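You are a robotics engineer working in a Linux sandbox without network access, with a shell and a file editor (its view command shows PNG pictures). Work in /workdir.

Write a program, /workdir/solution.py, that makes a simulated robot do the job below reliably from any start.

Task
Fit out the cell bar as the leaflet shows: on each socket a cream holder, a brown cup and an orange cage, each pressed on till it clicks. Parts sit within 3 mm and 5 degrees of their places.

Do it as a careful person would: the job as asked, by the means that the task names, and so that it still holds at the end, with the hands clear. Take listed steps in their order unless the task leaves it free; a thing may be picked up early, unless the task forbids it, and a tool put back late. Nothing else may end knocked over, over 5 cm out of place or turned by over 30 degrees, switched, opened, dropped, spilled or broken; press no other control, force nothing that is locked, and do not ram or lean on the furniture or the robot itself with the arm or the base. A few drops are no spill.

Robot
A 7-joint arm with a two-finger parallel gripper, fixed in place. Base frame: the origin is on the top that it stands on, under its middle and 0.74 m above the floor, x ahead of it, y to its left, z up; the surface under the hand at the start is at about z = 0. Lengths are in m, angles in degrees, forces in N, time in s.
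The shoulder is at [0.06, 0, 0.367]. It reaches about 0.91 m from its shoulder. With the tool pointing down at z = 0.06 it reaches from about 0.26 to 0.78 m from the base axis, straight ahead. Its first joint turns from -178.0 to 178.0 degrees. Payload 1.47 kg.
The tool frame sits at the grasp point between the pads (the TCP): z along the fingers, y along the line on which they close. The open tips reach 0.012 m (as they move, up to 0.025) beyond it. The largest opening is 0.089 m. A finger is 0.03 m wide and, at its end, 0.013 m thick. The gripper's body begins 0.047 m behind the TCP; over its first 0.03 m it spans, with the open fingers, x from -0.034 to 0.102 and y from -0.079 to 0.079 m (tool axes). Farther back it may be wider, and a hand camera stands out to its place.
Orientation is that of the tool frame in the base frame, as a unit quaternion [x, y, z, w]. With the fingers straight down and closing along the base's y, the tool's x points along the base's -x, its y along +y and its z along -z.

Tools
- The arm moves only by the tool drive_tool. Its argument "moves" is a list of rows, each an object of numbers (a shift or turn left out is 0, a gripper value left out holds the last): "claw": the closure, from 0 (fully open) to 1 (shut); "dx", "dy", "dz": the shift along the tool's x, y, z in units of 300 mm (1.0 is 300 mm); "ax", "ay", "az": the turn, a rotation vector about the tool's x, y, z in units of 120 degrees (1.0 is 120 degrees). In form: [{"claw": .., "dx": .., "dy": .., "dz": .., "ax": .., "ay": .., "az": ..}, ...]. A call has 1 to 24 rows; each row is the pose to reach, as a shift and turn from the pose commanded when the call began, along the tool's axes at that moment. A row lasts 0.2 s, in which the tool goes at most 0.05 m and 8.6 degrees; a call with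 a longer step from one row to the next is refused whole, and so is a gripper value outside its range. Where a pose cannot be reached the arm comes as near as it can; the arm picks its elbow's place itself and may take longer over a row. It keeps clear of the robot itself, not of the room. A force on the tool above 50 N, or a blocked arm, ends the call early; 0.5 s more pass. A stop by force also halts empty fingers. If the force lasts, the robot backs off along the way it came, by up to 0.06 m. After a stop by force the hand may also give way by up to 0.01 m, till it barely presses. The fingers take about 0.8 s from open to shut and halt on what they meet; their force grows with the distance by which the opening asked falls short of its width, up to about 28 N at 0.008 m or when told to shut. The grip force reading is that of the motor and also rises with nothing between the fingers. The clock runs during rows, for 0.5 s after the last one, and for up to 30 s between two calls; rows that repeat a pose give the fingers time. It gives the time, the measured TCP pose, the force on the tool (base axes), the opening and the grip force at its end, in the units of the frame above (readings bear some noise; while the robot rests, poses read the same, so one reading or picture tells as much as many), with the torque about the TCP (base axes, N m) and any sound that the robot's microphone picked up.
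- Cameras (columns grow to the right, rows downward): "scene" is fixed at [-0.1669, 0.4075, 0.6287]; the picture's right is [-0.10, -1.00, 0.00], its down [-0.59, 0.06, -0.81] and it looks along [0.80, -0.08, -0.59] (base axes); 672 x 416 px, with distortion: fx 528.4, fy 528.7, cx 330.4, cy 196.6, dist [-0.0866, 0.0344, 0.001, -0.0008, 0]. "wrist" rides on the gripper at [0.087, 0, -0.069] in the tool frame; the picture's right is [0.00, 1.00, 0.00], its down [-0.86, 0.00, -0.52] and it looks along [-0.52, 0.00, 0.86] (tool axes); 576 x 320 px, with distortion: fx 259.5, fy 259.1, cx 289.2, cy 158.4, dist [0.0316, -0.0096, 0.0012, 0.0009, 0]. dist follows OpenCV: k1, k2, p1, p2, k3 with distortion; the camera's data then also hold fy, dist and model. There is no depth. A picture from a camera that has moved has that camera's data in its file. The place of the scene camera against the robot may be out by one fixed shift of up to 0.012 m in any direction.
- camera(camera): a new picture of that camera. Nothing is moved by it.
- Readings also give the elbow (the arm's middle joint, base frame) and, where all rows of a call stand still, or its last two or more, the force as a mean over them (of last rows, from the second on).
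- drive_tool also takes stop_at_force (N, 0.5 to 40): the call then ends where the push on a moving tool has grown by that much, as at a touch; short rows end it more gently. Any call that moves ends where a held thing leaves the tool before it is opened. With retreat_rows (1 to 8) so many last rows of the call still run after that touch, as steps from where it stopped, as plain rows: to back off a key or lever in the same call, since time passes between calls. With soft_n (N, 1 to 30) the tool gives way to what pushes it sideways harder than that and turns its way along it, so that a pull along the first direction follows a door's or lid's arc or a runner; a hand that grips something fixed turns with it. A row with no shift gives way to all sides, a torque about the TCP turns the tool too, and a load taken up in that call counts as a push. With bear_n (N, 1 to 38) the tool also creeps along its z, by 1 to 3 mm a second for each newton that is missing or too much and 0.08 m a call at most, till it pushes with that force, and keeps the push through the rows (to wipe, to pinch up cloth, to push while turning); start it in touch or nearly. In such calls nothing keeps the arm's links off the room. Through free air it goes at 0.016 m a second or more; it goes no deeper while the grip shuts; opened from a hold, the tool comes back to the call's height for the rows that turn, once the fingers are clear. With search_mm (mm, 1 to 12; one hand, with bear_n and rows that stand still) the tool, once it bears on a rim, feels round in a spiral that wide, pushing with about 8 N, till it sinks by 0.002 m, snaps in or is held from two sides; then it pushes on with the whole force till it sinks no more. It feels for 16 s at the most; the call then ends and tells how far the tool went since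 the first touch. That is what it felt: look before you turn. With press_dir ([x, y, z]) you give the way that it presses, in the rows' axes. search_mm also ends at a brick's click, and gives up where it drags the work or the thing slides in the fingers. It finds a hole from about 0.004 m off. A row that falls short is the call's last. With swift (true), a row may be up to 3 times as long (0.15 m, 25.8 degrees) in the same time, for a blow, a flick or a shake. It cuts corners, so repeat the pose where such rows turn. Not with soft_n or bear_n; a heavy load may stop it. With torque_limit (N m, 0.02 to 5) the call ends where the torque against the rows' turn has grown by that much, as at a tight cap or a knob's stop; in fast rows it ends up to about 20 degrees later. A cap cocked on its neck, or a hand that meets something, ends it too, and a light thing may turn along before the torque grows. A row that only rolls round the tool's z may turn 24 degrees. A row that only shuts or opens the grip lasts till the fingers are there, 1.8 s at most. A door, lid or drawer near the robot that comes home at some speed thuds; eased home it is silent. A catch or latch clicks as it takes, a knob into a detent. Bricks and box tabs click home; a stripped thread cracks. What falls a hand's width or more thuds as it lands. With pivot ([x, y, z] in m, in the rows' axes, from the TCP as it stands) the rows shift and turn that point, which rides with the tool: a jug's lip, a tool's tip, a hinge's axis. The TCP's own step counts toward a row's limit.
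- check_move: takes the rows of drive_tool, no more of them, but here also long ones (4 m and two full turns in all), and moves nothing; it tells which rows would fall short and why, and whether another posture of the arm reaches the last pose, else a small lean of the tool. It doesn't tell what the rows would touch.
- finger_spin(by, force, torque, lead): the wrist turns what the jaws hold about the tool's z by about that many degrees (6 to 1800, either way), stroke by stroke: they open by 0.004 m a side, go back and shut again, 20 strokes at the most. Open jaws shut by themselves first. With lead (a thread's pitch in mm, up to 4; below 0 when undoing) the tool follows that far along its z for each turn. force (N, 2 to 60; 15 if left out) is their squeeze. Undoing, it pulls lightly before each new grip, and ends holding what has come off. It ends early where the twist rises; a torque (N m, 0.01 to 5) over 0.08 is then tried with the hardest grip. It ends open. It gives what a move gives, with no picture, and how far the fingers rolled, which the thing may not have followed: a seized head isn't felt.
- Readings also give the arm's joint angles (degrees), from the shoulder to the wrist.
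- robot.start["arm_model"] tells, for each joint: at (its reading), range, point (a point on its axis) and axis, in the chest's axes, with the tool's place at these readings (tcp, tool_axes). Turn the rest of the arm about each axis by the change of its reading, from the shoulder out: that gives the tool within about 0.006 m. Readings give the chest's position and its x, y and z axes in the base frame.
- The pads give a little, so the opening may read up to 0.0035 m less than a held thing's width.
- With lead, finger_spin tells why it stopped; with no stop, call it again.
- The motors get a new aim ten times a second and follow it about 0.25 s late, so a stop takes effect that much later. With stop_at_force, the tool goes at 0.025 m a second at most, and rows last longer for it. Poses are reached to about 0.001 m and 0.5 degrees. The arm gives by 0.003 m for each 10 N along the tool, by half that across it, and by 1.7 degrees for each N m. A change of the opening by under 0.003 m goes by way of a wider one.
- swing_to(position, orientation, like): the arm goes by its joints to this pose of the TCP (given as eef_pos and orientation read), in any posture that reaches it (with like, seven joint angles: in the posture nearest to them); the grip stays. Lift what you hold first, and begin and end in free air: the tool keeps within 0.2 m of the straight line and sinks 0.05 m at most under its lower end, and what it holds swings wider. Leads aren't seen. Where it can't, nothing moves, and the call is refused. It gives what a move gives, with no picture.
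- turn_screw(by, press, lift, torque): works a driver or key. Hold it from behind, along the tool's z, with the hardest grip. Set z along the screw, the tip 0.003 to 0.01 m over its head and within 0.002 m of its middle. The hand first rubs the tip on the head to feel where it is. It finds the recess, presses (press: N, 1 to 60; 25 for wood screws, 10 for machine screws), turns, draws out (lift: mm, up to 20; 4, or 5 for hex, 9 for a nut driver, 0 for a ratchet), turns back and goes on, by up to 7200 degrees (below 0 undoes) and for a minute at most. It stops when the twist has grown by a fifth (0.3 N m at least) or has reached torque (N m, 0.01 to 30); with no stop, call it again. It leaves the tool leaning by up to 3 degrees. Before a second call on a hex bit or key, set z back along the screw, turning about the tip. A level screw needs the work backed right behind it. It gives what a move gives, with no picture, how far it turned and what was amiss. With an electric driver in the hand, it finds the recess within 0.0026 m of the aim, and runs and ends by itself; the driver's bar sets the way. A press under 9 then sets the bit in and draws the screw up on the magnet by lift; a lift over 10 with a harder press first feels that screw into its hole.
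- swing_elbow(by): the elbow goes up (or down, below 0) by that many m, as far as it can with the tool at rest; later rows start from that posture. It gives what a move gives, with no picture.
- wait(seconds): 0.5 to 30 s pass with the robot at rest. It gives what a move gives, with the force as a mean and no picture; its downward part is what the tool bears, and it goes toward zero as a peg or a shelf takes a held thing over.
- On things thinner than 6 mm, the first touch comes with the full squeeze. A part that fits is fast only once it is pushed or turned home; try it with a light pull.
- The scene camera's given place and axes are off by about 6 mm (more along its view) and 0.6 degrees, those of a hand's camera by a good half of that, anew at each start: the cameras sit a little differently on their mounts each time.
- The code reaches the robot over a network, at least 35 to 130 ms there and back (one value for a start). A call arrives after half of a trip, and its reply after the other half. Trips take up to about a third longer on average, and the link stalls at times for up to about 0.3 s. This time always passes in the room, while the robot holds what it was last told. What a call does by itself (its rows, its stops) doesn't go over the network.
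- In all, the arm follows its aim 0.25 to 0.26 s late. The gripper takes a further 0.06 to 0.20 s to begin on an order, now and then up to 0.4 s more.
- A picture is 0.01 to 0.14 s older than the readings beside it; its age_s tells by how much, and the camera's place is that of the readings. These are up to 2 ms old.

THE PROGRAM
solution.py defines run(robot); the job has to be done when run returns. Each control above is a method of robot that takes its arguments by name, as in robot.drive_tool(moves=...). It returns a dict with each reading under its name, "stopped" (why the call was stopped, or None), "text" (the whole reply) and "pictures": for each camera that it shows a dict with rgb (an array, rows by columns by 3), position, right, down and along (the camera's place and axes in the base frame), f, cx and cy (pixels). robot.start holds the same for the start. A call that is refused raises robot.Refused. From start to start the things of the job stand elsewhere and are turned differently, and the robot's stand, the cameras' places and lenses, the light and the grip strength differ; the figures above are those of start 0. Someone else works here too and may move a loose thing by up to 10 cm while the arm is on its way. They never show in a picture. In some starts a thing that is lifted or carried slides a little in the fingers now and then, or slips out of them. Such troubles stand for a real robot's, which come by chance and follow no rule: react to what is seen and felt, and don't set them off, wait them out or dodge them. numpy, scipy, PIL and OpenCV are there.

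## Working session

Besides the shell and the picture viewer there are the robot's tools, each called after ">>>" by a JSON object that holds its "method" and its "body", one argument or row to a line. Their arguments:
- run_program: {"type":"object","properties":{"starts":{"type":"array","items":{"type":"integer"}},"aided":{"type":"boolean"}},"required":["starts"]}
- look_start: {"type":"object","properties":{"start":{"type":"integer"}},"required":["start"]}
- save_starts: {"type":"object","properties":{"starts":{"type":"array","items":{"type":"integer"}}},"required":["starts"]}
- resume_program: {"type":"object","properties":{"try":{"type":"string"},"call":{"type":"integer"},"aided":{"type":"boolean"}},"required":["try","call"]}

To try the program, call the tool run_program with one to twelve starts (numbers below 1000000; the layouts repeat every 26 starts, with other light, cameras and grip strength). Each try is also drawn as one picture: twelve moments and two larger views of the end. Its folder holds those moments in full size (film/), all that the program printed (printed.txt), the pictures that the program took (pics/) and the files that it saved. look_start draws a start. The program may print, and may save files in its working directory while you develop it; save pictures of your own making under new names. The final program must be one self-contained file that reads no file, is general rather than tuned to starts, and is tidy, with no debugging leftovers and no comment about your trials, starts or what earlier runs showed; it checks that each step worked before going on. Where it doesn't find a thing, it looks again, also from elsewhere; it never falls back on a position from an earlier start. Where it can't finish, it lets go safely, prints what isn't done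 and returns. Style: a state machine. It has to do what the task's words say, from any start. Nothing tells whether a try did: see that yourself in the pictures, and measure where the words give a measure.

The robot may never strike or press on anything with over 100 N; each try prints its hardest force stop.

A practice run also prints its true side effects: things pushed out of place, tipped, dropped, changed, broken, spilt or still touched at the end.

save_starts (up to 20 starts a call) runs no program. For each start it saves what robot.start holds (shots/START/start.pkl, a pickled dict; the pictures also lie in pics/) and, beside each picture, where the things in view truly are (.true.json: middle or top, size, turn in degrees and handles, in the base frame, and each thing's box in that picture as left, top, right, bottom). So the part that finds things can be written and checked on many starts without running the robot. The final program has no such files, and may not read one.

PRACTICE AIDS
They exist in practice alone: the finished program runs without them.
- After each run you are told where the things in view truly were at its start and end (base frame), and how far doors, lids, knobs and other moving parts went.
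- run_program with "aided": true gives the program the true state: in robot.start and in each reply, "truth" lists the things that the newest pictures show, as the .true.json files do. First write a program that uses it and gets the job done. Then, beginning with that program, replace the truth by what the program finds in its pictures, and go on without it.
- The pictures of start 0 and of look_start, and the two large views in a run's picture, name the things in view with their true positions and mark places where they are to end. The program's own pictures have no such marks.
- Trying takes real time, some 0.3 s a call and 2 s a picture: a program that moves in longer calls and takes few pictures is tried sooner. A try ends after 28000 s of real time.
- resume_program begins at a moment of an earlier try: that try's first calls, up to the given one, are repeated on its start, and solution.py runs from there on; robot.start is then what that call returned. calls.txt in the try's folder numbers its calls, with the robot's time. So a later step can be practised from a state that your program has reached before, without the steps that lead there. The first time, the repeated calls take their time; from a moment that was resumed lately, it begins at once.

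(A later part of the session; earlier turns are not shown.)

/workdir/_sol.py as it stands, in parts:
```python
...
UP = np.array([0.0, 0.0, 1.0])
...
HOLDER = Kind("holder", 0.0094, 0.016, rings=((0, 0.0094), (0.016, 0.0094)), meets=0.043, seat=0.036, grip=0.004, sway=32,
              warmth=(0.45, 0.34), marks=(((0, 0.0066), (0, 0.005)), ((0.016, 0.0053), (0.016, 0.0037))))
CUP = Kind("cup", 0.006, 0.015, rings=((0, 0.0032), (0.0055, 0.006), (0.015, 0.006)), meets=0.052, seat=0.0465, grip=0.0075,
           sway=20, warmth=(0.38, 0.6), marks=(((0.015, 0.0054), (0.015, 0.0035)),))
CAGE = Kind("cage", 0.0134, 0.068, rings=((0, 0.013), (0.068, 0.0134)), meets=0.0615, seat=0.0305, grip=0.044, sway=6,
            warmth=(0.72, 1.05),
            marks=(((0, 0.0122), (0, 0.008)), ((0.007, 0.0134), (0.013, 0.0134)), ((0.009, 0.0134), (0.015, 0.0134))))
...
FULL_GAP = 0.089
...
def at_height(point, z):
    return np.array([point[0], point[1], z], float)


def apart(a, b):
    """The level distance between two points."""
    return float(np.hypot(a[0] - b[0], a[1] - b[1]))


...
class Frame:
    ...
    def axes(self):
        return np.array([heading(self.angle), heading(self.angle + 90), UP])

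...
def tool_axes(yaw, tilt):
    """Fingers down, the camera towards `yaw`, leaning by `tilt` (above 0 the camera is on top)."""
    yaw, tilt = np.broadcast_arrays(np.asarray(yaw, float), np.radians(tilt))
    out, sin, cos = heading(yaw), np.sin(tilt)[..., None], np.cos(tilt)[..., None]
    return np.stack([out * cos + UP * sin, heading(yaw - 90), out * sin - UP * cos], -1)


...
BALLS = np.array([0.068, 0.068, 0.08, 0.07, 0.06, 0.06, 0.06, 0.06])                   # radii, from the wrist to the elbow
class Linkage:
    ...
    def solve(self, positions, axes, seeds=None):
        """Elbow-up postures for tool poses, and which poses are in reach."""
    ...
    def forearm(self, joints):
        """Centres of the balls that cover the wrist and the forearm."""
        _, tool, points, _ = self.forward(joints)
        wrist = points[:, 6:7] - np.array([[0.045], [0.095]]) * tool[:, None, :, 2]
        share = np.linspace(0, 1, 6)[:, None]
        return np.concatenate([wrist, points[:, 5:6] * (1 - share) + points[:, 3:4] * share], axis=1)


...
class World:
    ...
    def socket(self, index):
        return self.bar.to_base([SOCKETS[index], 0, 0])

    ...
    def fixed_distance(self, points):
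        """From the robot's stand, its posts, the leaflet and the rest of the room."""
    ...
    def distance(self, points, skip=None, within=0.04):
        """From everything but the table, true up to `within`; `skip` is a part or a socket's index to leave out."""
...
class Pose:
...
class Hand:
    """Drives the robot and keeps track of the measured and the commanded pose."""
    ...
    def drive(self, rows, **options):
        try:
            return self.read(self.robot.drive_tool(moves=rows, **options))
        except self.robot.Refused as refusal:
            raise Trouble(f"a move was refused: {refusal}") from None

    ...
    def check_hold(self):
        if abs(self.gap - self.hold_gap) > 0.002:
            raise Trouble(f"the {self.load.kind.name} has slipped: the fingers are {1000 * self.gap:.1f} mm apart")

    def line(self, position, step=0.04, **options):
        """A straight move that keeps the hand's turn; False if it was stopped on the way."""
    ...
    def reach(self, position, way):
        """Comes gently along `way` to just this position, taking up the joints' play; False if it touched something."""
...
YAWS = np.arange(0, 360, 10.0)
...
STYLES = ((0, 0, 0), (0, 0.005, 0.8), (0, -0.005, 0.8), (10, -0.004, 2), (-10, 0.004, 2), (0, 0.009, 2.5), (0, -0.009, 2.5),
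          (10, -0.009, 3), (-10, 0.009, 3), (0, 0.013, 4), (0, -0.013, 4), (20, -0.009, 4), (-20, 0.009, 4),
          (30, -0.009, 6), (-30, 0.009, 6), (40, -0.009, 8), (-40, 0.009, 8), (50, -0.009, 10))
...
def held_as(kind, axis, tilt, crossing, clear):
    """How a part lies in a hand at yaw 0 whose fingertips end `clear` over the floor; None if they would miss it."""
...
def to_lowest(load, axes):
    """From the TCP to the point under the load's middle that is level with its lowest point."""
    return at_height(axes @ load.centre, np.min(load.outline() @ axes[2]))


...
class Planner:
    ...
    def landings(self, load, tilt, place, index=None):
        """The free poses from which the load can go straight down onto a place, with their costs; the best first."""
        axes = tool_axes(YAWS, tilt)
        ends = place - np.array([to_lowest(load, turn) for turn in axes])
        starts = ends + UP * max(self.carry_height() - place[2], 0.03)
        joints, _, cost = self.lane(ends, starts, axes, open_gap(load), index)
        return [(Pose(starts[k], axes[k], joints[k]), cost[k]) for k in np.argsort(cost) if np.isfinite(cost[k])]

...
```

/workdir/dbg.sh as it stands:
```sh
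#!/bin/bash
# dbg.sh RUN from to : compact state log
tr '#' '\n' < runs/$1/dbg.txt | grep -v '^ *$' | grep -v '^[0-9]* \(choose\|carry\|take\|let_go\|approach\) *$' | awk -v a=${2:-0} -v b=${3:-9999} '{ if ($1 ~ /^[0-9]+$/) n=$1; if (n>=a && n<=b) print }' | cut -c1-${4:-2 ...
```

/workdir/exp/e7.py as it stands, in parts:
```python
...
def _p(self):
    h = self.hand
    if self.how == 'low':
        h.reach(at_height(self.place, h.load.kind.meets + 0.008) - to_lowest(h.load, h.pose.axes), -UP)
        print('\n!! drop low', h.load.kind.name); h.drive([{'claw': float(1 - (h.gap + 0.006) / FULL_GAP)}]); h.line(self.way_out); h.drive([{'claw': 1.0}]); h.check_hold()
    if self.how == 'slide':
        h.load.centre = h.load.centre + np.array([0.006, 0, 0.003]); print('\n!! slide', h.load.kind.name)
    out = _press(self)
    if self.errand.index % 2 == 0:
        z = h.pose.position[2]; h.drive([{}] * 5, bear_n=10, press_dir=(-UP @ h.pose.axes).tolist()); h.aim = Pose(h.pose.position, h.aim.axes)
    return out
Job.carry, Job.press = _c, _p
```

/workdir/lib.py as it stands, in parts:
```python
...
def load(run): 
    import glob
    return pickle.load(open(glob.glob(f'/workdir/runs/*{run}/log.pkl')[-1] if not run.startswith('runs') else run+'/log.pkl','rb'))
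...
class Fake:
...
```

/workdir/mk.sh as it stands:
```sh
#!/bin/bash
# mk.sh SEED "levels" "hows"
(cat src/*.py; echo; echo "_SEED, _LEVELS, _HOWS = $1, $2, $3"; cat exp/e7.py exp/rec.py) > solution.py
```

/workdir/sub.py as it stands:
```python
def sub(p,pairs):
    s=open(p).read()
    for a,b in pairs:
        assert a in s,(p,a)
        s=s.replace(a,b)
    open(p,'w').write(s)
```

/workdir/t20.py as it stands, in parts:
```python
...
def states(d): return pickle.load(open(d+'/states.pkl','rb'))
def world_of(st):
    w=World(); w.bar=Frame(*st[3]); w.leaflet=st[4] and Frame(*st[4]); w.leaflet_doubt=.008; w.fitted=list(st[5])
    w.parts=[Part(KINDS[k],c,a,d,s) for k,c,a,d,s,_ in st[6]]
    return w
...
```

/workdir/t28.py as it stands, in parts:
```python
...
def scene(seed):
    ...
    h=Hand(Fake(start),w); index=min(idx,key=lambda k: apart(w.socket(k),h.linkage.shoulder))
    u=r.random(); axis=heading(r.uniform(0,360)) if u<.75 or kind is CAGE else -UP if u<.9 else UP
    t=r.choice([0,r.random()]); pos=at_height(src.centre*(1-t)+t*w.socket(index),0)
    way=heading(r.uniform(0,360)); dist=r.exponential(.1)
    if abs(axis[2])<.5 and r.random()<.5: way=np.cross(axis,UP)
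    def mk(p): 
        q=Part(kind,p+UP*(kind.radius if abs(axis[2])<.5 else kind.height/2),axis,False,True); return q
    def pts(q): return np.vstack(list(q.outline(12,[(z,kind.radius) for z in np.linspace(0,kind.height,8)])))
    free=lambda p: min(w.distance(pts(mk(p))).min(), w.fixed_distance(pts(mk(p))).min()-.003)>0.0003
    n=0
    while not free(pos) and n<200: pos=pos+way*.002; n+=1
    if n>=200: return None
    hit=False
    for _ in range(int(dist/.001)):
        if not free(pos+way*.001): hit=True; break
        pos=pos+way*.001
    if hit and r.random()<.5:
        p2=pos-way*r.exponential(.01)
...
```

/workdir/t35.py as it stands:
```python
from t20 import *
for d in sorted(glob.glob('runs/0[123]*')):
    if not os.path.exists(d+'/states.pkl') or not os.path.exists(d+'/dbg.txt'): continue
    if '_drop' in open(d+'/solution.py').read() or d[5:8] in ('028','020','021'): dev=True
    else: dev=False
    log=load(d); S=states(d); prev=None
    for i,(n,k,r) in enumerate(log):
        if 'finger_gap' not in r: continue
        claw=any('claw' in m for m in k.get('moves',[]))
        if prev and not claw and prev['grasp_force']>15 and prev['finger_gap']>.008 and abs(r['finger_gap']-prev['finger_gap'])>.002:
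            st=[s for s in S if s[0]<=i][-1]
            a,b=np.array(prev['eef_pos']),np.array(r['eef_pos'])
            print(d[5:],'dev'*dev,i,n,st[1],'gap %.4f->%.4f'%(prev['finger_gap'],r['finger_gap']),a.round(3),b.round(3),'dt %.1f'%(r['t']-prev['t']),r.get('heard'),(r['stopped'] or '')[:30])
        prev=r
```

```bash
cd /workdir; python - <<'E'
from sub import sub
sub('t28.py',[("    free=lambda p: min(w.distance(pts(mk(p))).min(), w.fixed_distance(pts(mk(p))).min()-.003)>0.0003\n",
"""    err=r.uniform(-.002,.002)
    def free(p):
        q=pts(mk(p)); w.leaflet_doubt=err+0.011*(kind is not CAGE or q[:,2].max()<.03); out=w.distance(q).min()>0.0003; w.leaflet_doubt=.008; return out
""")])
E
time python t28.py 500; python - <<'E'
import pickle
R=pickle.load(open('/tmp/cov.pkl','rb'))
for r in R:
    if r[3] not in ('fit','tip','shift','other'): print(r)
E
```

```text
467 Counter({'shift': 222, 'tip': 169, 'other': 29, 'none': 24, 'fit': 23}) max t 6.4
[(('holder', 'bar'), 10), (('cup', 'bar'), 6), (('holder', 'bar+part'), 6), (('cage', 'plate+near'), 5), (('cage', 'bar'), 4), (('cup', 'bar+near'), 3), (('holder', 'plate+near'), 3), (('holder', 'bar+part+near'), 2), (('cup', 'plate+near'), 2), (('cup', 'bar+part'), 2), (('cup', 'bar+plate+part+near'), 1), (('holder', 'leaf/fence+near'), 1), (('cup', ''), 1), (('cage', 'far'), 1), (('cup', 'bar+part+near'), 1), (('cup', 'leaf/fence'), 1), (('cup', 'part'), 1), (('cage', 'bar+plate+near'), 1), (('cup', 'bar+plate+near'), 1), (('cage', 'bar+near'), 1)]
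(33, 'cage', 'ly', 'none', 'plate+near', array([ 0.167, -0.136,  0.013]), 0.7)
(129, 'cup', 'ly', 'none', 'bar+near', array([0.221, 0.07 , 0.006]), 1.4)
(161, 'cage', 'ly', 'none', 'plate+near', array([ 0.132, -0.032,  0.013]), 0.4)
(193, 'cup', 'ly', 'none', 'bar+plate+part+near', array([ 0.185, -0.025,  0.006]), 1.6)
(353, 'holder', 'ly', 'none', 'bar+part+near', array([0.193, 0.007, 0.009]), 4.9)
(482, 'holder', 'ly', 'none', 'plate+near', array([ 0.104, -0.068,  0.009]), 1.8)
(36, 'cup', 'ly', 'none', 'plate+near', array([0.081, 0.225, 0.006]), 0.4)
(69, 'holder', 'ly', 'none', 'plate+near', array([0.128, 0.034, 0.009]), 0.6)
(424, 'holder', 'ly', 'none', 'leaf/fence+near', array([ 0.221, -0.109,  0.009]), 1.8)
(427, 'cage', 'ly', 'none', 'plate+near', array([0.124, 0.025, 0.013]), 0.3)
(174, 'cup', 'dn', 'none', 'bar+part+near', array([0.24 , 0.021, 0.008]), 1.6)
(399, 'cage', 'ly', 'none', 'plate+near', array([ 0.092, -0.096,  0.013]), 0.4)
(337, 'holder', 'ly', 'none', 'bar', array([0.232, 0.124, 0.009]), 4.1)
(338, 'cup', 'up', 'none', 'leaf/fence', array([ 0.283, -0.021,  0.008]), 3.2)
(19, 'cup', 'up', 'none', 'bar+near', array([0.212, 0.058, 0.008]), 3.1)
(467, 'holder', 'ly', 'none', 'bar', array([0.277, 0.122, 0.009]), 2.1)
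(118, 'cup', 'up', 'none', 'bar+part', array([0.495, 0.033, 0.008]), 4.4)
(91, 'cage', 'ly', 'none', 'plate+near', array([0.13 , 0.084, 0.013]), 0.7)
(187, 'cup', 'ly', 'none', 'bar', array([0.282, 0.068, 0.006]), 1.1)
(252, 'cage', 'ly', 'none', 'bar+plate+near', array([ 0.138, -0.044,  0.013]), 0.3)
(444, 'cup', 'ly', 'none', 'bar+plate+near', array([ 0.159, -0.003,  0.006]), 0.4)
(285, 'cage', 'ly', 'none', 'bar', array([0.311, 0.032, 0.013]), 0.9)
(445, 'holder', 'ly', 'none', 'plate+near', array([ 0.112, -0.062,  0.009]), 1.6)
(447, 'cup', 'ly', 'none', 'plate+near', array([ 0.161, -0.006,  0.006]), 0.5)
real	3m22.985s
user	6m23.032s
sys	0m8.350s
```

```bash
cd /workdir; python - <<'E'
from sub import sub
sub('exp/e7.py',[("""    if self.errand.index % 2 == 0:
        z = h.pose.position[2]; h.drive([{}] * 5, bear_n=10, press_dir=(-UP @ h.pose.axes).tolist()); h.aim = Pose(h.pose.position, h.aim.axes)
""","""    if self.how == 'pop':
        print('\\n!! pop', h.load.kind.name); h.line(h.aim.position + 0.009 * UP, 0.002)
    if self.how == 'aslant':
        print('\\n!! aslant', h.load.kind.name)
"""),
("""    if self.how == 'slide':""","""    if self.how == 'off':
        h.reach(at_height(self.place, h.load.kind.meets + 0.012) - to_lowest(h.load, h.pose.axes) + h.load.kind.radius * 0.45 * h.pose.axes[:, 0] * [1, 1, 0], -UP)
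        print('\\n!! drop off', h.load.kind.name); h.drive([{'claw': float(1 - (h.gap + 0.016) / FULL_GAP)}]); h.line(self.way_out + .03 * UP); h.drive([{'claw': 1.0}]); h.check_hold()
    if self.how == 'slide':""")])
E
./mk.sh 5 "(0,1,2)" "('off','off','pop')"
```

```text
(no output)
```

>>> {"method": "run_program", "body": {
  "starts": [18,8,3,2,24,17]
}}

```text
start 18: the program ran to its end; ended at 851 s after 481 calls; force stops 0; side effects: none; picture: runs/030_start18/film.png
truly, at the start (base frame, m): cup holder middle [0.603, -0.177, 0.008], turned 44.0 degrees; cell cup middle [0.625, 0.109, 0.008], turned -131.0 degrees; queen cage middle [0.211, -0.04, 0.034], turned -145.0 degrees; cup holder middle [0.465, 0.114, 0.008], turned 139.0 degrees; cell cup middle [0.696, 0.082, 0.008], turned 52.0 degrees; queen cage middle [0.654, -0.066, 0.034], turned 41.0 degrees; cup holder middle [0.404, 0.081, 0.008], turned 140.0 degrees; cell cup middle [0.541, 0.107, 0.008], turned -37.0 degrees; queen cage middle [0.263, -0.133, 0.034], turned -145.0 degrees; cup holder middle [0.419, -0.169, 0.008], turned -166.0 degrees; cell cup middle [0.454, -0.192, 0.008], turned 158.0 degrees; queen cage middle [0.346, -0.185, 0.034], turned -56.0 degrees; cup holder middle [0.422, 0.146, 0.008], turned -137.0 degrees; cell cup middle [0.201, 0.102, 0.008], turned -132.0 degrees; queen cage middle [0.257, 0.05, 0.034], turned -161.0 degrees; cell bar leaflet middle [0.409, -0.355, 0.133], turned -175.0 degrees
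truly, at the end (base frame, m): queen cage middle [0.49, -0.025, 0.065], turned -131.0 degrees; queen cage middle [0.54, -0.025, 0.065], turned -35.0 degrees; queen cage middle [0.39, -0.025, 0.065], turned -115.0 degrees; queen cage middle [0.34, -0.025, 0.065], turned -25.0 degrees; queen cage middle [0.44, -0.025, 0.065], turned -180.0 degrees; cell bar leaflet middle [0.409, -0.355, 0.133], turned -175.0 degrees
!! faults {(0, 4): 'off', (1, 3): 'off', (2, 1): 'off'}
!! drop off holder
PRESS: the holder has slipped: the fingers are 0.0 mm apart
CARRY: the holder has slipped: the fingers are 19.2 mm apart
!! drop off cup
PRESS: the cup has slipped: the fingers are 0.0 mm apart
!! drop off cage
PRESS: the cage has slipped: the fingers are 0.1 mm apart
All five holders, cups and cages are on.
real 637 s cpu 76 s

start 8: the program ran to its end; ended at 618 s after 349 calls; force stops 0; side effects: none; picture: runs/030_start8/film.png
truly, at the start (base frame, m): cup holder middle [0.368, 0.198, 0.008], turned 51.0 degrees; cell cup middle [0.386, 0.436, 0.008], turned 78.0 degrees; queen cage middle [0.617, 0.411, 0.034], turned -124.0 degrees; cup holder middle [0.324, 0.2, 0.008], turned -53.0 degrees; cell cup middle [0.215, 0.432, 0.008], turned 168.0 degrees; queen cage middle [0.303, 0.405, 0.034], turned 146.0 degrees; cup holder middle [0.466, 0.188, 0.008], turned 34.0 degrees; cell cup middle [0.587, 0.268, 0.008], turned 26.0 degrees; queen cage middle [0.484, 0.356, 0.034], turned -66.0 degrees; cup holder middle [0.432, 0.108, 0.008], turned 123.0 degrees; cell cup middle [0.353, 0.369, 0.008], turned -122.0 degrees; queen cage middle [0.317, 0.112, 0.034], turned -17.0 degrees; cup holder middle [0.264, 0.205, 0.008], turned 33.0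 degrees; cell cup middle [0.492, 0.088, 0.008], turned 91.0 degrees; queen cage middle [0.548, 0.132, 0.034], turned 59.0 degrees; cell bar leaflet middle [0.397, -0.056, 0.133], turned 176.0 degrees
truly, at the end (base frame, m): queen cage middle [0.39, 0.275, 0.065], turned -94.0 degrees; queen cage middle [0.34, 0.275, 0.065], turned 176.0 degrees; queen cage middle [0.29, 0.275, 0.065], turned -57.0 degrees; queen cage middle [0.44, 0.275, 0.065], turned 14.0 degrees; queen cage middle [0.49, 0.275, 0.065], turned 165.0 degrees; cell bar leaflet middle [0.397, -0.056, 0.133], turned 176.0 degrees
!! faults {(0, 1): 'pop', (1, 1): 'off', (2, 2): 'off'}
!! pop holder
!! drop off cup
PRESS: the cup has slipped: the fingers are 0.0 mm apart
!! drop off cage
PRESS: the cage has slipped: the fingers are 0.0 mm apart
All five holders, cups and cages are on.
real 469 s cpu 48 s

start 3: the program ran to its end; ended at 609 s after 365 calls; force stops 0; side effects: none; picture: runs/030_start3/film.png
truly, at the start (base frame, m): cup holder middle [0.38, -0.66, 0.008], turned -177.0 degrees; cell cup middle [0.135, -0.462, 0.008], turned -3.0 degrees; queen cage middle [0.097, -0.665, 0.034], turned -62.0 degrees; cup holder middle [0.335, -0.625, 0.008], turned -132.0 degrees; cell cup middle [0.239, -0.186, 0.008], turned -106.0 degrees; queen cage middle [0.317, -0.359, 0.034], turned 66.0 degrees; cup holder middle [0.347, -0.539, 0.008], turned -141.0 degrees; cell cup middle [0.263, -0.711, 0.008], turned 151.0 degrees; queen cage middle [0.201, -0.211, 0.034], turned -93.0 degrees; cup holder middle [0.36, -0.49, 0.008], turned -154.0 degrees; cell cup middle [0.098, -0.489, 0.008], turned -171.0 degrees; queen cage middle [0.071, -0.403, 0.034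], turned 80.0 degrees; cup holder middle [0.095, -0.194, 0.008], turned 89.0 degrees; cell cup middle [0.31, -0.434, 0.008], turned -139.0 degrees; queen cage middle [0.389, -0.348, 0.034], turned -32.0 degrees; cell bar leaflet middle [-0.103, -0.406, 0.133], turned 89.0 degrees
truly, at the end (base frame, m): cup holder middle [0.229, -0.513, 0.036], turned 164.0 degrees; cell cup middle [0.135, -0.462, 0.008], turned -3.0 degrees; queen cage middle [0.097, -0.665, 0.034], turned -62.0 degrees; cup holder middle [0.225, -0.39, 0.044], turned -132.0 degrees; cell cup middle [0.239, -0.186, 0.008], turned -106.0 degrees; queen cage middle [0.317, -0.359, 0.034], turned 66.0 degrees; cup holder middle [0.225, -0.34, 0.044], turned -49.0 degrees; cell cup middle [0.263, -0.711, 0.008], turned 151.0 degrees; queen cage middle [0.201, -0.211, 0.034], turned -93.0 degrees; cup holder middle [0.225, -0.44, 0.044], turned -164.0 degrees; cell cup middle [0.098, -0.489, 0.008], turned -171.0 degrees; queen cage middle [0.071, -0.403, 0.034], turned 80.0 degrees; cup holder middle [0.225, -0.49, 0.044], turned 89.0 degrees; cell cup middle [0.31, -0.434, 0.008], turned -139.0 degrees; queen cage middle [0.389, -0.348, 0.034], turned -32.0 degrees; cell bar leaflet middle [-0.103, -0.406, 0.133], turned 89.0 degrees
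!! faults {(0, 3): 'off', (1, 3): 'off', (2, 4): 'off'}
!! drop off holder
PRESS: the holder has slipped: the fingers are 0.0 mm apart
TAKE: the fingers closed to 21.5 mm, which does not fit the holder
TAKE: the fingers closed to 21.4 mm, which does not fit the holder
TAKE: the fingers closed to 21.8 mm, which does not fit the holder
TAKE: the fingers closed to 21.5 mm, which does not fit the holder
TAKE: the fingers closed to 21.4 mm, which does not fit the holder
TAKE: the fingers closed to 21.0 mm, which does not fit the holder
TAKE: the fingers closed to 21.8 mm, which does not fit the holder
TAKE: the fingers closed to 21.7 mm, which does not fit the holder
TAKE: the fingers closed to 21.4 mm, which does not fit the holder
TAKE: the fingers closed to 21.7 mm, which does not fit the holder
TAKE: the fingers closed to 21.7 mm, which does not fit the holder
Not done: holder 1, cup 1, cage 1, cup 2, cage 2, cup 3, cage 3, cup 4, cage 4, cup 5, cage 5
real 442 s cpu 66 s

start 2: the program crashed; ended at 1802 s after 1100 calls; force stops 0; side effects: cell cup4 is still touched; picture: runs/030_start2/film.png
truly, at the start (base frame, m): cup holder middle [0.4, -0.165, 0.008], turned 106.0 degrees; cell cup middle [0.542, -0.171, 0.008], turned 106.0 degrees; queen cage middle [0.566, 0.072, 0.034], turned 57.0 degrees; cup holder middle [0.544, -0.11, 0.008], turned -92.0 degrees; cell cup middle [0.461, 0.071, 0.008], turned 21.0 degrees; queen cage middle [0.383, -0.078, 0.034], turned 127.0 degrees; cup holder middle [0.274, 0.097, 0.008], turned 162.0 degrees; cell cup middle [0.27, 0.049, 0.008], turned 110.0 degrees; queen cage middle [0.458, -0.168, 0.034], turned 171.0 degrees; cup holder middle [0.352, -0.166, 0.008], turned -96.0 degrees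; queen cage middle [0.388, 0.068, 0.034], turned 132.0 degrees; cup holder middle [0.332, 0.102, 0.008], turned 99.0 degrees; cell cup middle [0.193, 0.11, 0.008], turned -166.0 degrees; queen cage middle [0.29, -0.188, 0.034], turned 171.0 degrees; cell bar leaflet middle [0.411, -0.333, 0.133], turned -180.0 degrees
truly, at the end (base frame, m): cup holder middle [0.34, -0.025, 0.044], turned 146.0 degrees; cell cup middle [0.54, -0.154, 0.008], turned 105.0 degrees; queen cage middle [0.566, 0.072, 0.034], turned 57.0 degrees; cup holder middle [0.24, -0.025, 0.044], turned -71.0 degrees; cell cup middle [0.49, 0.076, 0.008], turned 37.0 degrees; queen cage middle [0.384, -0.078, 0.034], turned 128.0 degrees; cup holder middle [0.39, -0.025, 0.044], turned 62.0 degrees; cell cup middle [0.321, 0.117, 0.008], turned 119.0 degrees; queen cage middle [0.458, -0.168, 0.034], turned 171.0 degrees; cup holder middle [0.29, -0.025, 0.044], turned -76.0 degrees; cell cup middle [0.371, -0.165, 0.008], turned -150.0 degrees; queen cage middle [0.388, 0.068, 0.034], turned 132.0 degrees; cup holder middle [0.44, -0.025, 0.044], turned -140.0 degrees; cell cup middle [0.44, 0.126, 0.008], turned -177.0 degrees; cell bar leaflet middle [0.411, -0.333, 0.133], turned -180.0 degrees
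!! faults {(0, 2): 'off', (1, 4): 'off', (2, 2): 'off'}
!! drop off holder
PRESS: the holder has slipped: the fingers are 0.0 mm apart
PRESS: the holder did not click
real 1211 s cpu 158 s
DEV CAP

start 24: the program ran to its end; ended at 676 s after 383 calls; force stops 0; side effects: none; picture: runs/030_start24/film.png
truly, at the start (base frame, m): cup holder middle [0.42, -0.011, 0.008], turned 80.0 degrees; cell cup middle [0.495, -0.008, 0.008], turned -60.0 degrees; queen cage middle [0.6, 0.179, 0.034], turned 169.0 degrees; cup holder middle [0.287, 0.171, 0.008], turned 177.0 degrees; cell cup middle [0.453, 0.139, 0.008], turned 14.0 degrees; queen cage middle [0.305, -0.083, 0.034], turned -80.0 degrees; cup holder middle [0.43, 0.223, 0.008], turned -9.0 degrees; cell cup middle [0.436, -0.083, 0.008], turned -17.0 degrees; queen cage middle [0.326, 0.125, 0.034], turned 37.0 degrees; cup holder middle [0.344, -0.014, 0.008], turned -136.0 degrees; cell cup middle [0.408, 0.141, 0.008], turned 33.0 degrees; queen cage middle [0.199, 0.134, 0.034], turned 150.0 degrees; cup holder middle [0.485, 0.188, 0.008], turned 66.0 degrees; cell cup middle [0.202, -0.035, 0.008], turned 123.0 degrees; queen cage middle [0.333, 0.195, 0.034], turned -8.0 degrees; cell bar leaflet middle [0.446, -0.247, 0.133], turned 173.0 degrees
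truly, at the end (base frame, m): queen cage middle [0.34, 0.075, 0.065], turned 170.0 degrees; queen cage middle [0.49, 0.075, 0.065], turned -61.0 degrees; queen cage middle [0.39, 0.075, 0.065], turned 36.0 degrees; cup holder middle [0.54, 0.075, 0.044], turned 48.0 degrees; queen cage middle [0.555, 0.076, 0.077], turned 121.0 degrees; cell cup middle [0.54, 0.075, 0.054], turned 143.0 degrees; queen cage middle [0.44, 0.075, 0.065], turned -27.0 degrees; cell bar leaflet middle [0.446, -0.247, 0.133], turned 173.0 degrees
!! faults {(0, 2): 'off', (1, 2): 'off', (2, 4): 'off'}
!! drop off holder
PRESS: the holder has slipped: the fingers are 0.0 mm apart
!! drop off cup
PRESS: the cup has slipped: the fingers are 0.0 mm apart
!! drop off cage
PRESS: the cage has slipped: the fingers are 0.0 mm apart
Not done: cage 5
real 523 s cpu 60 s

start 17: the program ran to its end; ended at 192 s after 95 calls; force stops 0; side effects: none; picture: runs/030_start17/film.png
truly, at the start (base frame, m): cup holder middle [0.49, -0.177, 0.008], turned -172.0 degrees; cell cup middle [0.305, 0.062, 0.008], turned 121.0 degrees; queen cage middle [0.533, 0.081, 0.034], turned 180.0 degrees; cup holder middle [0.579, -0.15, 0.008], turned -18.0 degrees; cell cup middle [0.37, -0.11, 0.008], turned -41.0 degrees; queen cage middle [0.337, 0.141, 0.034], turned 102.0 degrees; cup holder middle [0.309, -0.098, 0.008], turned 62.0 degrees; cell cup middle [0.662, 0.039, 0.008], turned -149.0 degrees; queen cage middle [0.649, -0.064, 0.034], turned -108.0 degrees; cup holder middle [0.292, 0.112, 0.008], turned -37.0 degrees; cell cup middle [0.464, -0.105, 0.008], turned -23.0 degrees; queen cage middle [0.367, 0.043, 0.034], turned -128.0 degrees; cup holder middle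 [0.424, -0.094, 0.008], turned -169.0 degrees; cell cup middle [0.209, -0.109, 0.008], turned -172.0 degrees; queen cage middle [0.221, -0.176, 0.034], turned 97.0 degrees; cell bar leaflet middle [0.466, -0.364, 0.133], turned -169.0 degrees
truly, at the end (base frame, m): cup holder middle [0.34, -0.025, 0.044], turned -153.0 degrees; cell cup middle [0.305, 0.062, 0.008], turned 121.0 degrees; queen cage middle [0.533, 0.081, 0.034], turned 180.0 degrees; cup holder middle [0.29, -0.025, 0.044], turned 132.0 degrees; cell cup middle [0.37, -0.11, 0.008], turned -41.0 degrees; queen cage middle [0.337, 0.141, 0.034], turned 102.0 degrees; cup holder middle [0.39, -0.025, 0.051], turned 82.0 degrees; cell cup middle [0.662, 0.039, 0.008], turned -149.0 degrees; queen cage middle [0.649, -0.064, 0.034], turned -108.0 degrees; cup holder middle [0.292, 0.112, 0.008], turned -37.0 degrees; cell cup middle [0.464, -0.105, 0.008], turned -23.0 degrees; queen cage middle [0.367, 0.043, 0.034], turned -128.0 degrees; cup holder middle [0.424, -0.094, 0.008], turned -169.0 degrees; cell cup middle [0.209, -0.109, 0.008], turned -172.0 degrees; queen cage middle [0.221, -0.176, 0.034], turned 97.0 degrees; cell bar leaflet middle [0.466, -0.364, 0.133], turned -169.0 degrees
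!! faults {(0, 2): 'pop', (1, 3): 'off', (2, 0): 'off'}
!! pop holder
PUSH_HOME: the way to the socket is not free
PUSH_HOME: the way to the socket is not free
PUSH_HOME: the way to the socket is not free
PUSH_HOME: the way to the socket is not free
PUSH_HOME: the way to the socket is not free
PUSH_HOME: the way to the socket is not free
PUSH_HOME: the way to the socket is not free
PUSH_HOME: the way to the socket is not free
PUSH_HOME: the way to the socket is not free
PUSH_HOME: the way to the socket is not free
PUSH_HOME: the way to the socket is not free
PUSH_HOME: the way to the socket is not free
Not done: holder 1, cup 1, cage 1, holder 2, cup 2, cage 2, holder 3, cup 3, cage 3, holder 4, cup 4, cage 4, holder 5, cup 5, cag
real 174 s cpu 35 s
```

```bash
cd /workdir; ./dbg.sh 030_start2 100 420 | cut -c1-170; echo; ./dbg.sh 030_start3 90 170 | cut -c1-170; echo; ./dbg.sh 030_start24 300 400 | cut -c1-170; ./dbg.sh 030_start8 40 100 | cut -c1-170
```

```text
103 press miss [ 0.4 -1.3  0.1]  
  holder(0.387,-0.108,0.009 ly17) -> None tilt 0/0 x -0.005 cost 3.6  
119 put_down 
125 study +holder(0.368,-0.163,0.009 ly140) -holder(0.369,-0.163,0.009 ly-40?) 
  holder(0.368,-0.163,0.009 ly140) -> None tilt 0/66 x -0.011 cost 3.9  
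145 put_down 
152 study +holder(0.584,-0.087,0.008 up) -holder(0.580,-0.094,0.008 up?) 
  holder(0.584,-0.087,0.008 up) -> 4 tilt 0/0 x 0.000 cost 0.5  
171 press PRESS: the holder did not click
181 recover  
185 put_down 
192 study +holder(0.579,-0.023,0.008 down) -holder(0.580,-0.023,0.008 up?) 
  holder(0.579,-0.023,0.008 down) -> None tilt 0/66 x -0.011 cost 0.0  
211 put_down 
217 study +holder(0.590,-0.077,0.009 ly-113) -holder(0.590,-0.084,0.009 ly-110?) 
  holder(0.590,-0.077,0.009 ly-113) -> None tilt 0/66 x -0.011 cost 1.1  
236 put_down 
243 study +holder(0.591,-0.075,0.008 up) -holder(0.590,-0.082,0.008 up?) 
  holder(0.591,-0.075,0.008 up) -> 4 tilt 0/0 x 0.000 cost 0.5  
262 press miss [ 1.  -1.  -0.3]  
269 inspect  
  cup(0.541,-0.169,0.007 up) -> None tilt 0/0 x 0.000 cost 0.0  
282 put_down 
289 study -cup(0.356,0.167,0.006 ly47?) 
298 study +cup(0.540,-0.152,0.007 up) -cup(0.540,-0.153,0.007 up?) 
  cup(0.193,0.111,0.007 up) -> None tilt -20/-20 x 0.008 cost 4.8  
314 put_down 
321 study +cup(0.430,0.127,0.007 up) -cup(0.430,0.126,0.007 up?) 
  cup(0.460,0.072,0.007 up) -> None tilt 0/0 x 0.000 cost 0.3  
339 put_down 
346 study +cup(0.481,0.078,0.007 up) -cup(0.481,0.076,0.007 up?) 
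  cup(0.322,-0.090,0.007 up) -> None tilt 0/0 x 0.005 cost 2.0  
363 put_down 
369 study +cup(0.368,-0.162,0.007 up) -cup(0.370,-0.163,0.007 up?) 
  cup(0.271,0.049,0.007 up) -> None tilt -10/-10 x 0.004 cost 3.3  
387 put_down 
394 study +cup(0.321,0.118,0.007 up) -cup(0.321,0.116,0.007 up?) 
  cup(0.540,-0.152,0.007 up) -> None tilt 0/0 x 0.000 cost 0.4  
412 put_down 
418 study +cup(0.538,-0.155,0.007 up) -cup(0.539,-0.155,0.007 up?) 
  cup(0.430,0.127,0.007 up) -> None tilt 0/0 x 0.000 cost 0.0  

104 press miss [ 0.7  0.4 -0.3]  
  holder(0.228,-0.514,0.036 down) -> None tilt 0/66 x -0.011 cost 3.4  
113 take TAKE: the fingers closed to 21.5 mm, which does not fit the holder
118 recover  
121 inspect  
126 study +holder(0.228,-0.514,0.036 down) -holder(0.228,-0.514,0.036 down?) 
  holder(0.228,-0.514,0.036 down) -> None tilt 0/66 x -0.011 cost 3.7  
137 take TAKE: the fingers closed to 21.4 mm, which does not fit the holder
142 recover  
145 inspect  
150 study +holder(0.229,-0.514,0.036 down) -holder(0.228,-0.514,0.036 down?) 
  holder(0.229,-0.514,0.036 down) -> None tilt 0/66 x -0.011 cost 3.4  
161 take TAKE: the fingers closed to 21.8 mm, which does not fit the holder
166 recover  
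169 inspect  

309 press miss [ 0.6  0.3 -0.1]  
  cage(0.326,0.124,0.034 up) -> 1 tilt 0/0 x 0.000 cost 0.1  
324 press miss [0.7 0.3 0.1]  
  cage(0.333,0.194,0.034 up) -> 2 tilt 0/0 x 0.000 cost 0.1  
339 press miss [0.9 0.4 0.3]  
  cage(0.305,-0.083,0.034 up) -> 3 tilt -10/-10 x 0.006 cost 2.9  
354 press miss [-0.2  0.4  0.2]  
  cage(0.199,0.133,0.034 up) -> 4 tilt -20/-20 x 0.013 cost 4.0  
369 press 
!! drop off cage
PRESS: the cage has slipped: the fingers are 0.0 mm apart
375 recover  
378 inspect A cage sits badly on its socket.
+cage(0.556,0.074,0.078 down) 
383 park  Not done: cage 5
42 press 
!! pop holder
miss [-0.3 -0.2  2.1]  
  holder(0.263,0.205,0.008 up) -> 2 tilt 0/0 x 0.000 cost 0.3  
58 press miss [ 0.5  0.3 -0.1]  
  holder(0.367,0.198,0.008 up) -> 1 tilt 0/0 x 0.000 cost 0.4  
71 press miss [ 0.8 -0.4 -0.1]  
  holder(0.323,0.201,0.008 up) -> 0 tilt 0/0 x 0.000 cost 0.2  
85 press miss [ 0.7 -0.4 -0.4]  
92 inspect  
  cup(0.385,0.436,0.007 up) -> 4 tilt 0/0 x 0.000 cost 0.0  
```

```bash
cd /workdir; cat > t36.py <<'E'
from t20 import *
import _sol
for d,n,kind in (('runs/030_start2',275,CUP),('runs/030_start17',70,HOLDER)):
    log=load(d); S=states(d); st=[s for s in S if s[1]=='choose' and s[0]<=n+10][-1]; w=world_of(st); h=Hand(Fake(log[0][2]),w); P=Planner(h,w)
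    print(d,st[0],w.bar,w.leaflet,w.fitted,[(p.kind.name,p.centre.round(3)[:2],p.doubtful) for p in w.parts if p.kind is CAGE])
    k=min(range(5),key=lambda k:apart(w.socket(k),h.linkage.shoulder)); print(w.socket(k))
    for B in (_sol.BALLS.copy(),np.full(8,.05)):
        _sol.BALLS[:]=B; out=[]
        for tilt,cr,ex in STYLES:
            load_=held_as(kind,UP,tilt,cr,kind.grip)
            L=load_ and P.landings(load_,tilt,w.socket(k)+UP*kind.seat,k)
            out.append((tilt,cr,L and (len(L),round(float(L[0][1]),1))))
        print(out)
    _sol.BALLS[:]=[0.068, 0.068, 0.08, 0.07, 0.06, 0.06, 0.06, 0.06]
    axes=tool_axes(YAWS,0); ends=np.tile(w.socket(k)+UP*.08,(36,1)); J,ok=h.linkage.solve(ends,axes)
    print(ok.sum(), np.degrees(J[18]).round(), (np.minimum(w.distance(h.linkage.forearm(J),within=.11),9)-_sol.BALLS)[18], h.linkage.forearm(J)[18].round(3))
E
python t36.py
```

```text
runs/030_start2 274 Frame(origin=array([ 0.3397, -0.024 ,  0.    ]), angle=np.float64(0.00991582613494884)) Frame(origin=array([ 0.4059, -0.2336,  0.    ]), angle=182.0) [1, 1, 1, 1, 1] [('cage', array([0.566, 0.073]), np.False_), ('cage', array([0.387, 0.069]), np.False_), ('cage', array([ 0.458, -0.167]), np.False_), ('cage', array([ 0.383, -0.077]), np.False_), ('cage', array([ 0.289, -0.187]), np.False_)]
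[ 0.2397 -0.024   0.    ]
[(0, 0, []), (0, 0.005, []), (0, -0.005, []), (10, -0.004, []), (-10, 0.004, []), (0, 0.009, []), (0, -0.009, []), (10, -0.009, []), (-10, 0.009, []), (0, 0.013, []), (0, -0.013, []), (20, -0.009, []), (-20, 0.009, []), (30, -0.009, None), (-30, 0.009, None), (40, -0.009, None), (-40, 0.009, None), (50, -0.009, None)]
[(0, 0, []), (0, 0.005, []), (0, -0.005, []), (10, -0.004, []), (-10, 0.004, []), (0, 0.009, []), (0, -0.009, []), (10, -0.009, []), (-10, 0.009, []), (0, 0.013, []), (0, -0.013, []), (20, -0.009, (2, 4.4)), (-20, 0.009, (7, 1.0)), (30, -0.009, None), (-30, 0.009, None), (40, -0.009, None), (-40, 0.009, None), (50, -0.009, None)]
0 [ -8. -12.   0. 178.   1.   6. 172.] [ 0.111   0.104   0.0165 -0.0054 -0.0232  0.0393  0.1019  0.1249] [[ 0.289 -0.03   0.311]
 [ 0.282 -0.029  0.36 ]
 [ 0.207 -0.019  0.352]
 [ 0.176 -0.015  0.414]
 [ 0.144 -0.011  0.477]
 [ 0.112 -0.007  0.539]
 [ 0.081 -0.002  0.602]
 [ 0.049  0.002  0.665]]
runs/030_start17 79 Frame(origin=array([ 0.3904, -0.0255,  0.    ]), angle=np.float64(0.014490841125232893)) Frame(origin=array([ 0.4497, -0.2705,  0.    ]), angle=191.0) [1, 1, 1, 0, 0] [('cage', array([ 0.649, -0.065]), np.False_), ('cage', array([0.533, 0.081]), np.False_), ('cage', array([ 0.222, -0.176]), np.False_), ('cage', array([0.368, 0.042]), np.False_), ('cage', array([0.337, 0.141]), np.False_)]
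[ 0.2904 -0.0255  0.    ]
[(0, 0, []), (0, 0.005, []), (0, -0.005, []), (10, -0.004, (5, 1.9)), (-10, 0.004, (9, 0.8)), (0, 0.009, []), (0, -0.009, []), (10, -0.009, (2, 5.8)), (-10, 0.009, (6, 2.5)), (0, 0.013, []), (0, -0.013, []), (20, -0.009, (12, 1.4)), (-20, 0.009, (17, 0.8)), (30, -0.009, (14, 1.6)), (-30, 0.009, (20, 0.8)), (40, -0.009, (12, 1.6)), (-40, 0.009, (21, 0.8)), (50, -0.009, (6, 3.5))]
[(0, 0, []), (0, 0.005, []), (0, -0.005, []), (10, -0.004, (10, 1.3)), (-10, 0.004, (14, 0.8)), (0, 0.009, []), (0, -0.009, []), (10, -0.009, (8, 1.5)), (-10, 0.009, (12, 1.0)), (0, 0.013, []), (0, -0.013, []), (20, -0.009, (14, 1.4)), (-20, 0.009, (19, 0.8)), (30, -0.009, (16, 1.6)), (-30, 0.009, (22, 0.8)), (40, -0.009, (12, 1.6)), (-40, 0.009, (21, 0.8)), (50, -0.009, (6, 3.5))]
34 [ -7.  -1.   0. 176.   0.   5. 172.] [0.0988 0.1118 0.0238 0.0122 0.0005 0.0273 0.0941 0.1609] [[ 0.29  -0.026  0.275]
 [ 0.29  -0.026  0.325]
 [ 0.215 -0.017  0.327]
 [ 0.193 -0.015  0.394]
 [ 0.172 -0.012  0.46 ]
 [ 0.15  -0.01   0.527]
 [ 0.129 -0.008  0.594]
 [ 0.107 -0.005  0.661]]
```

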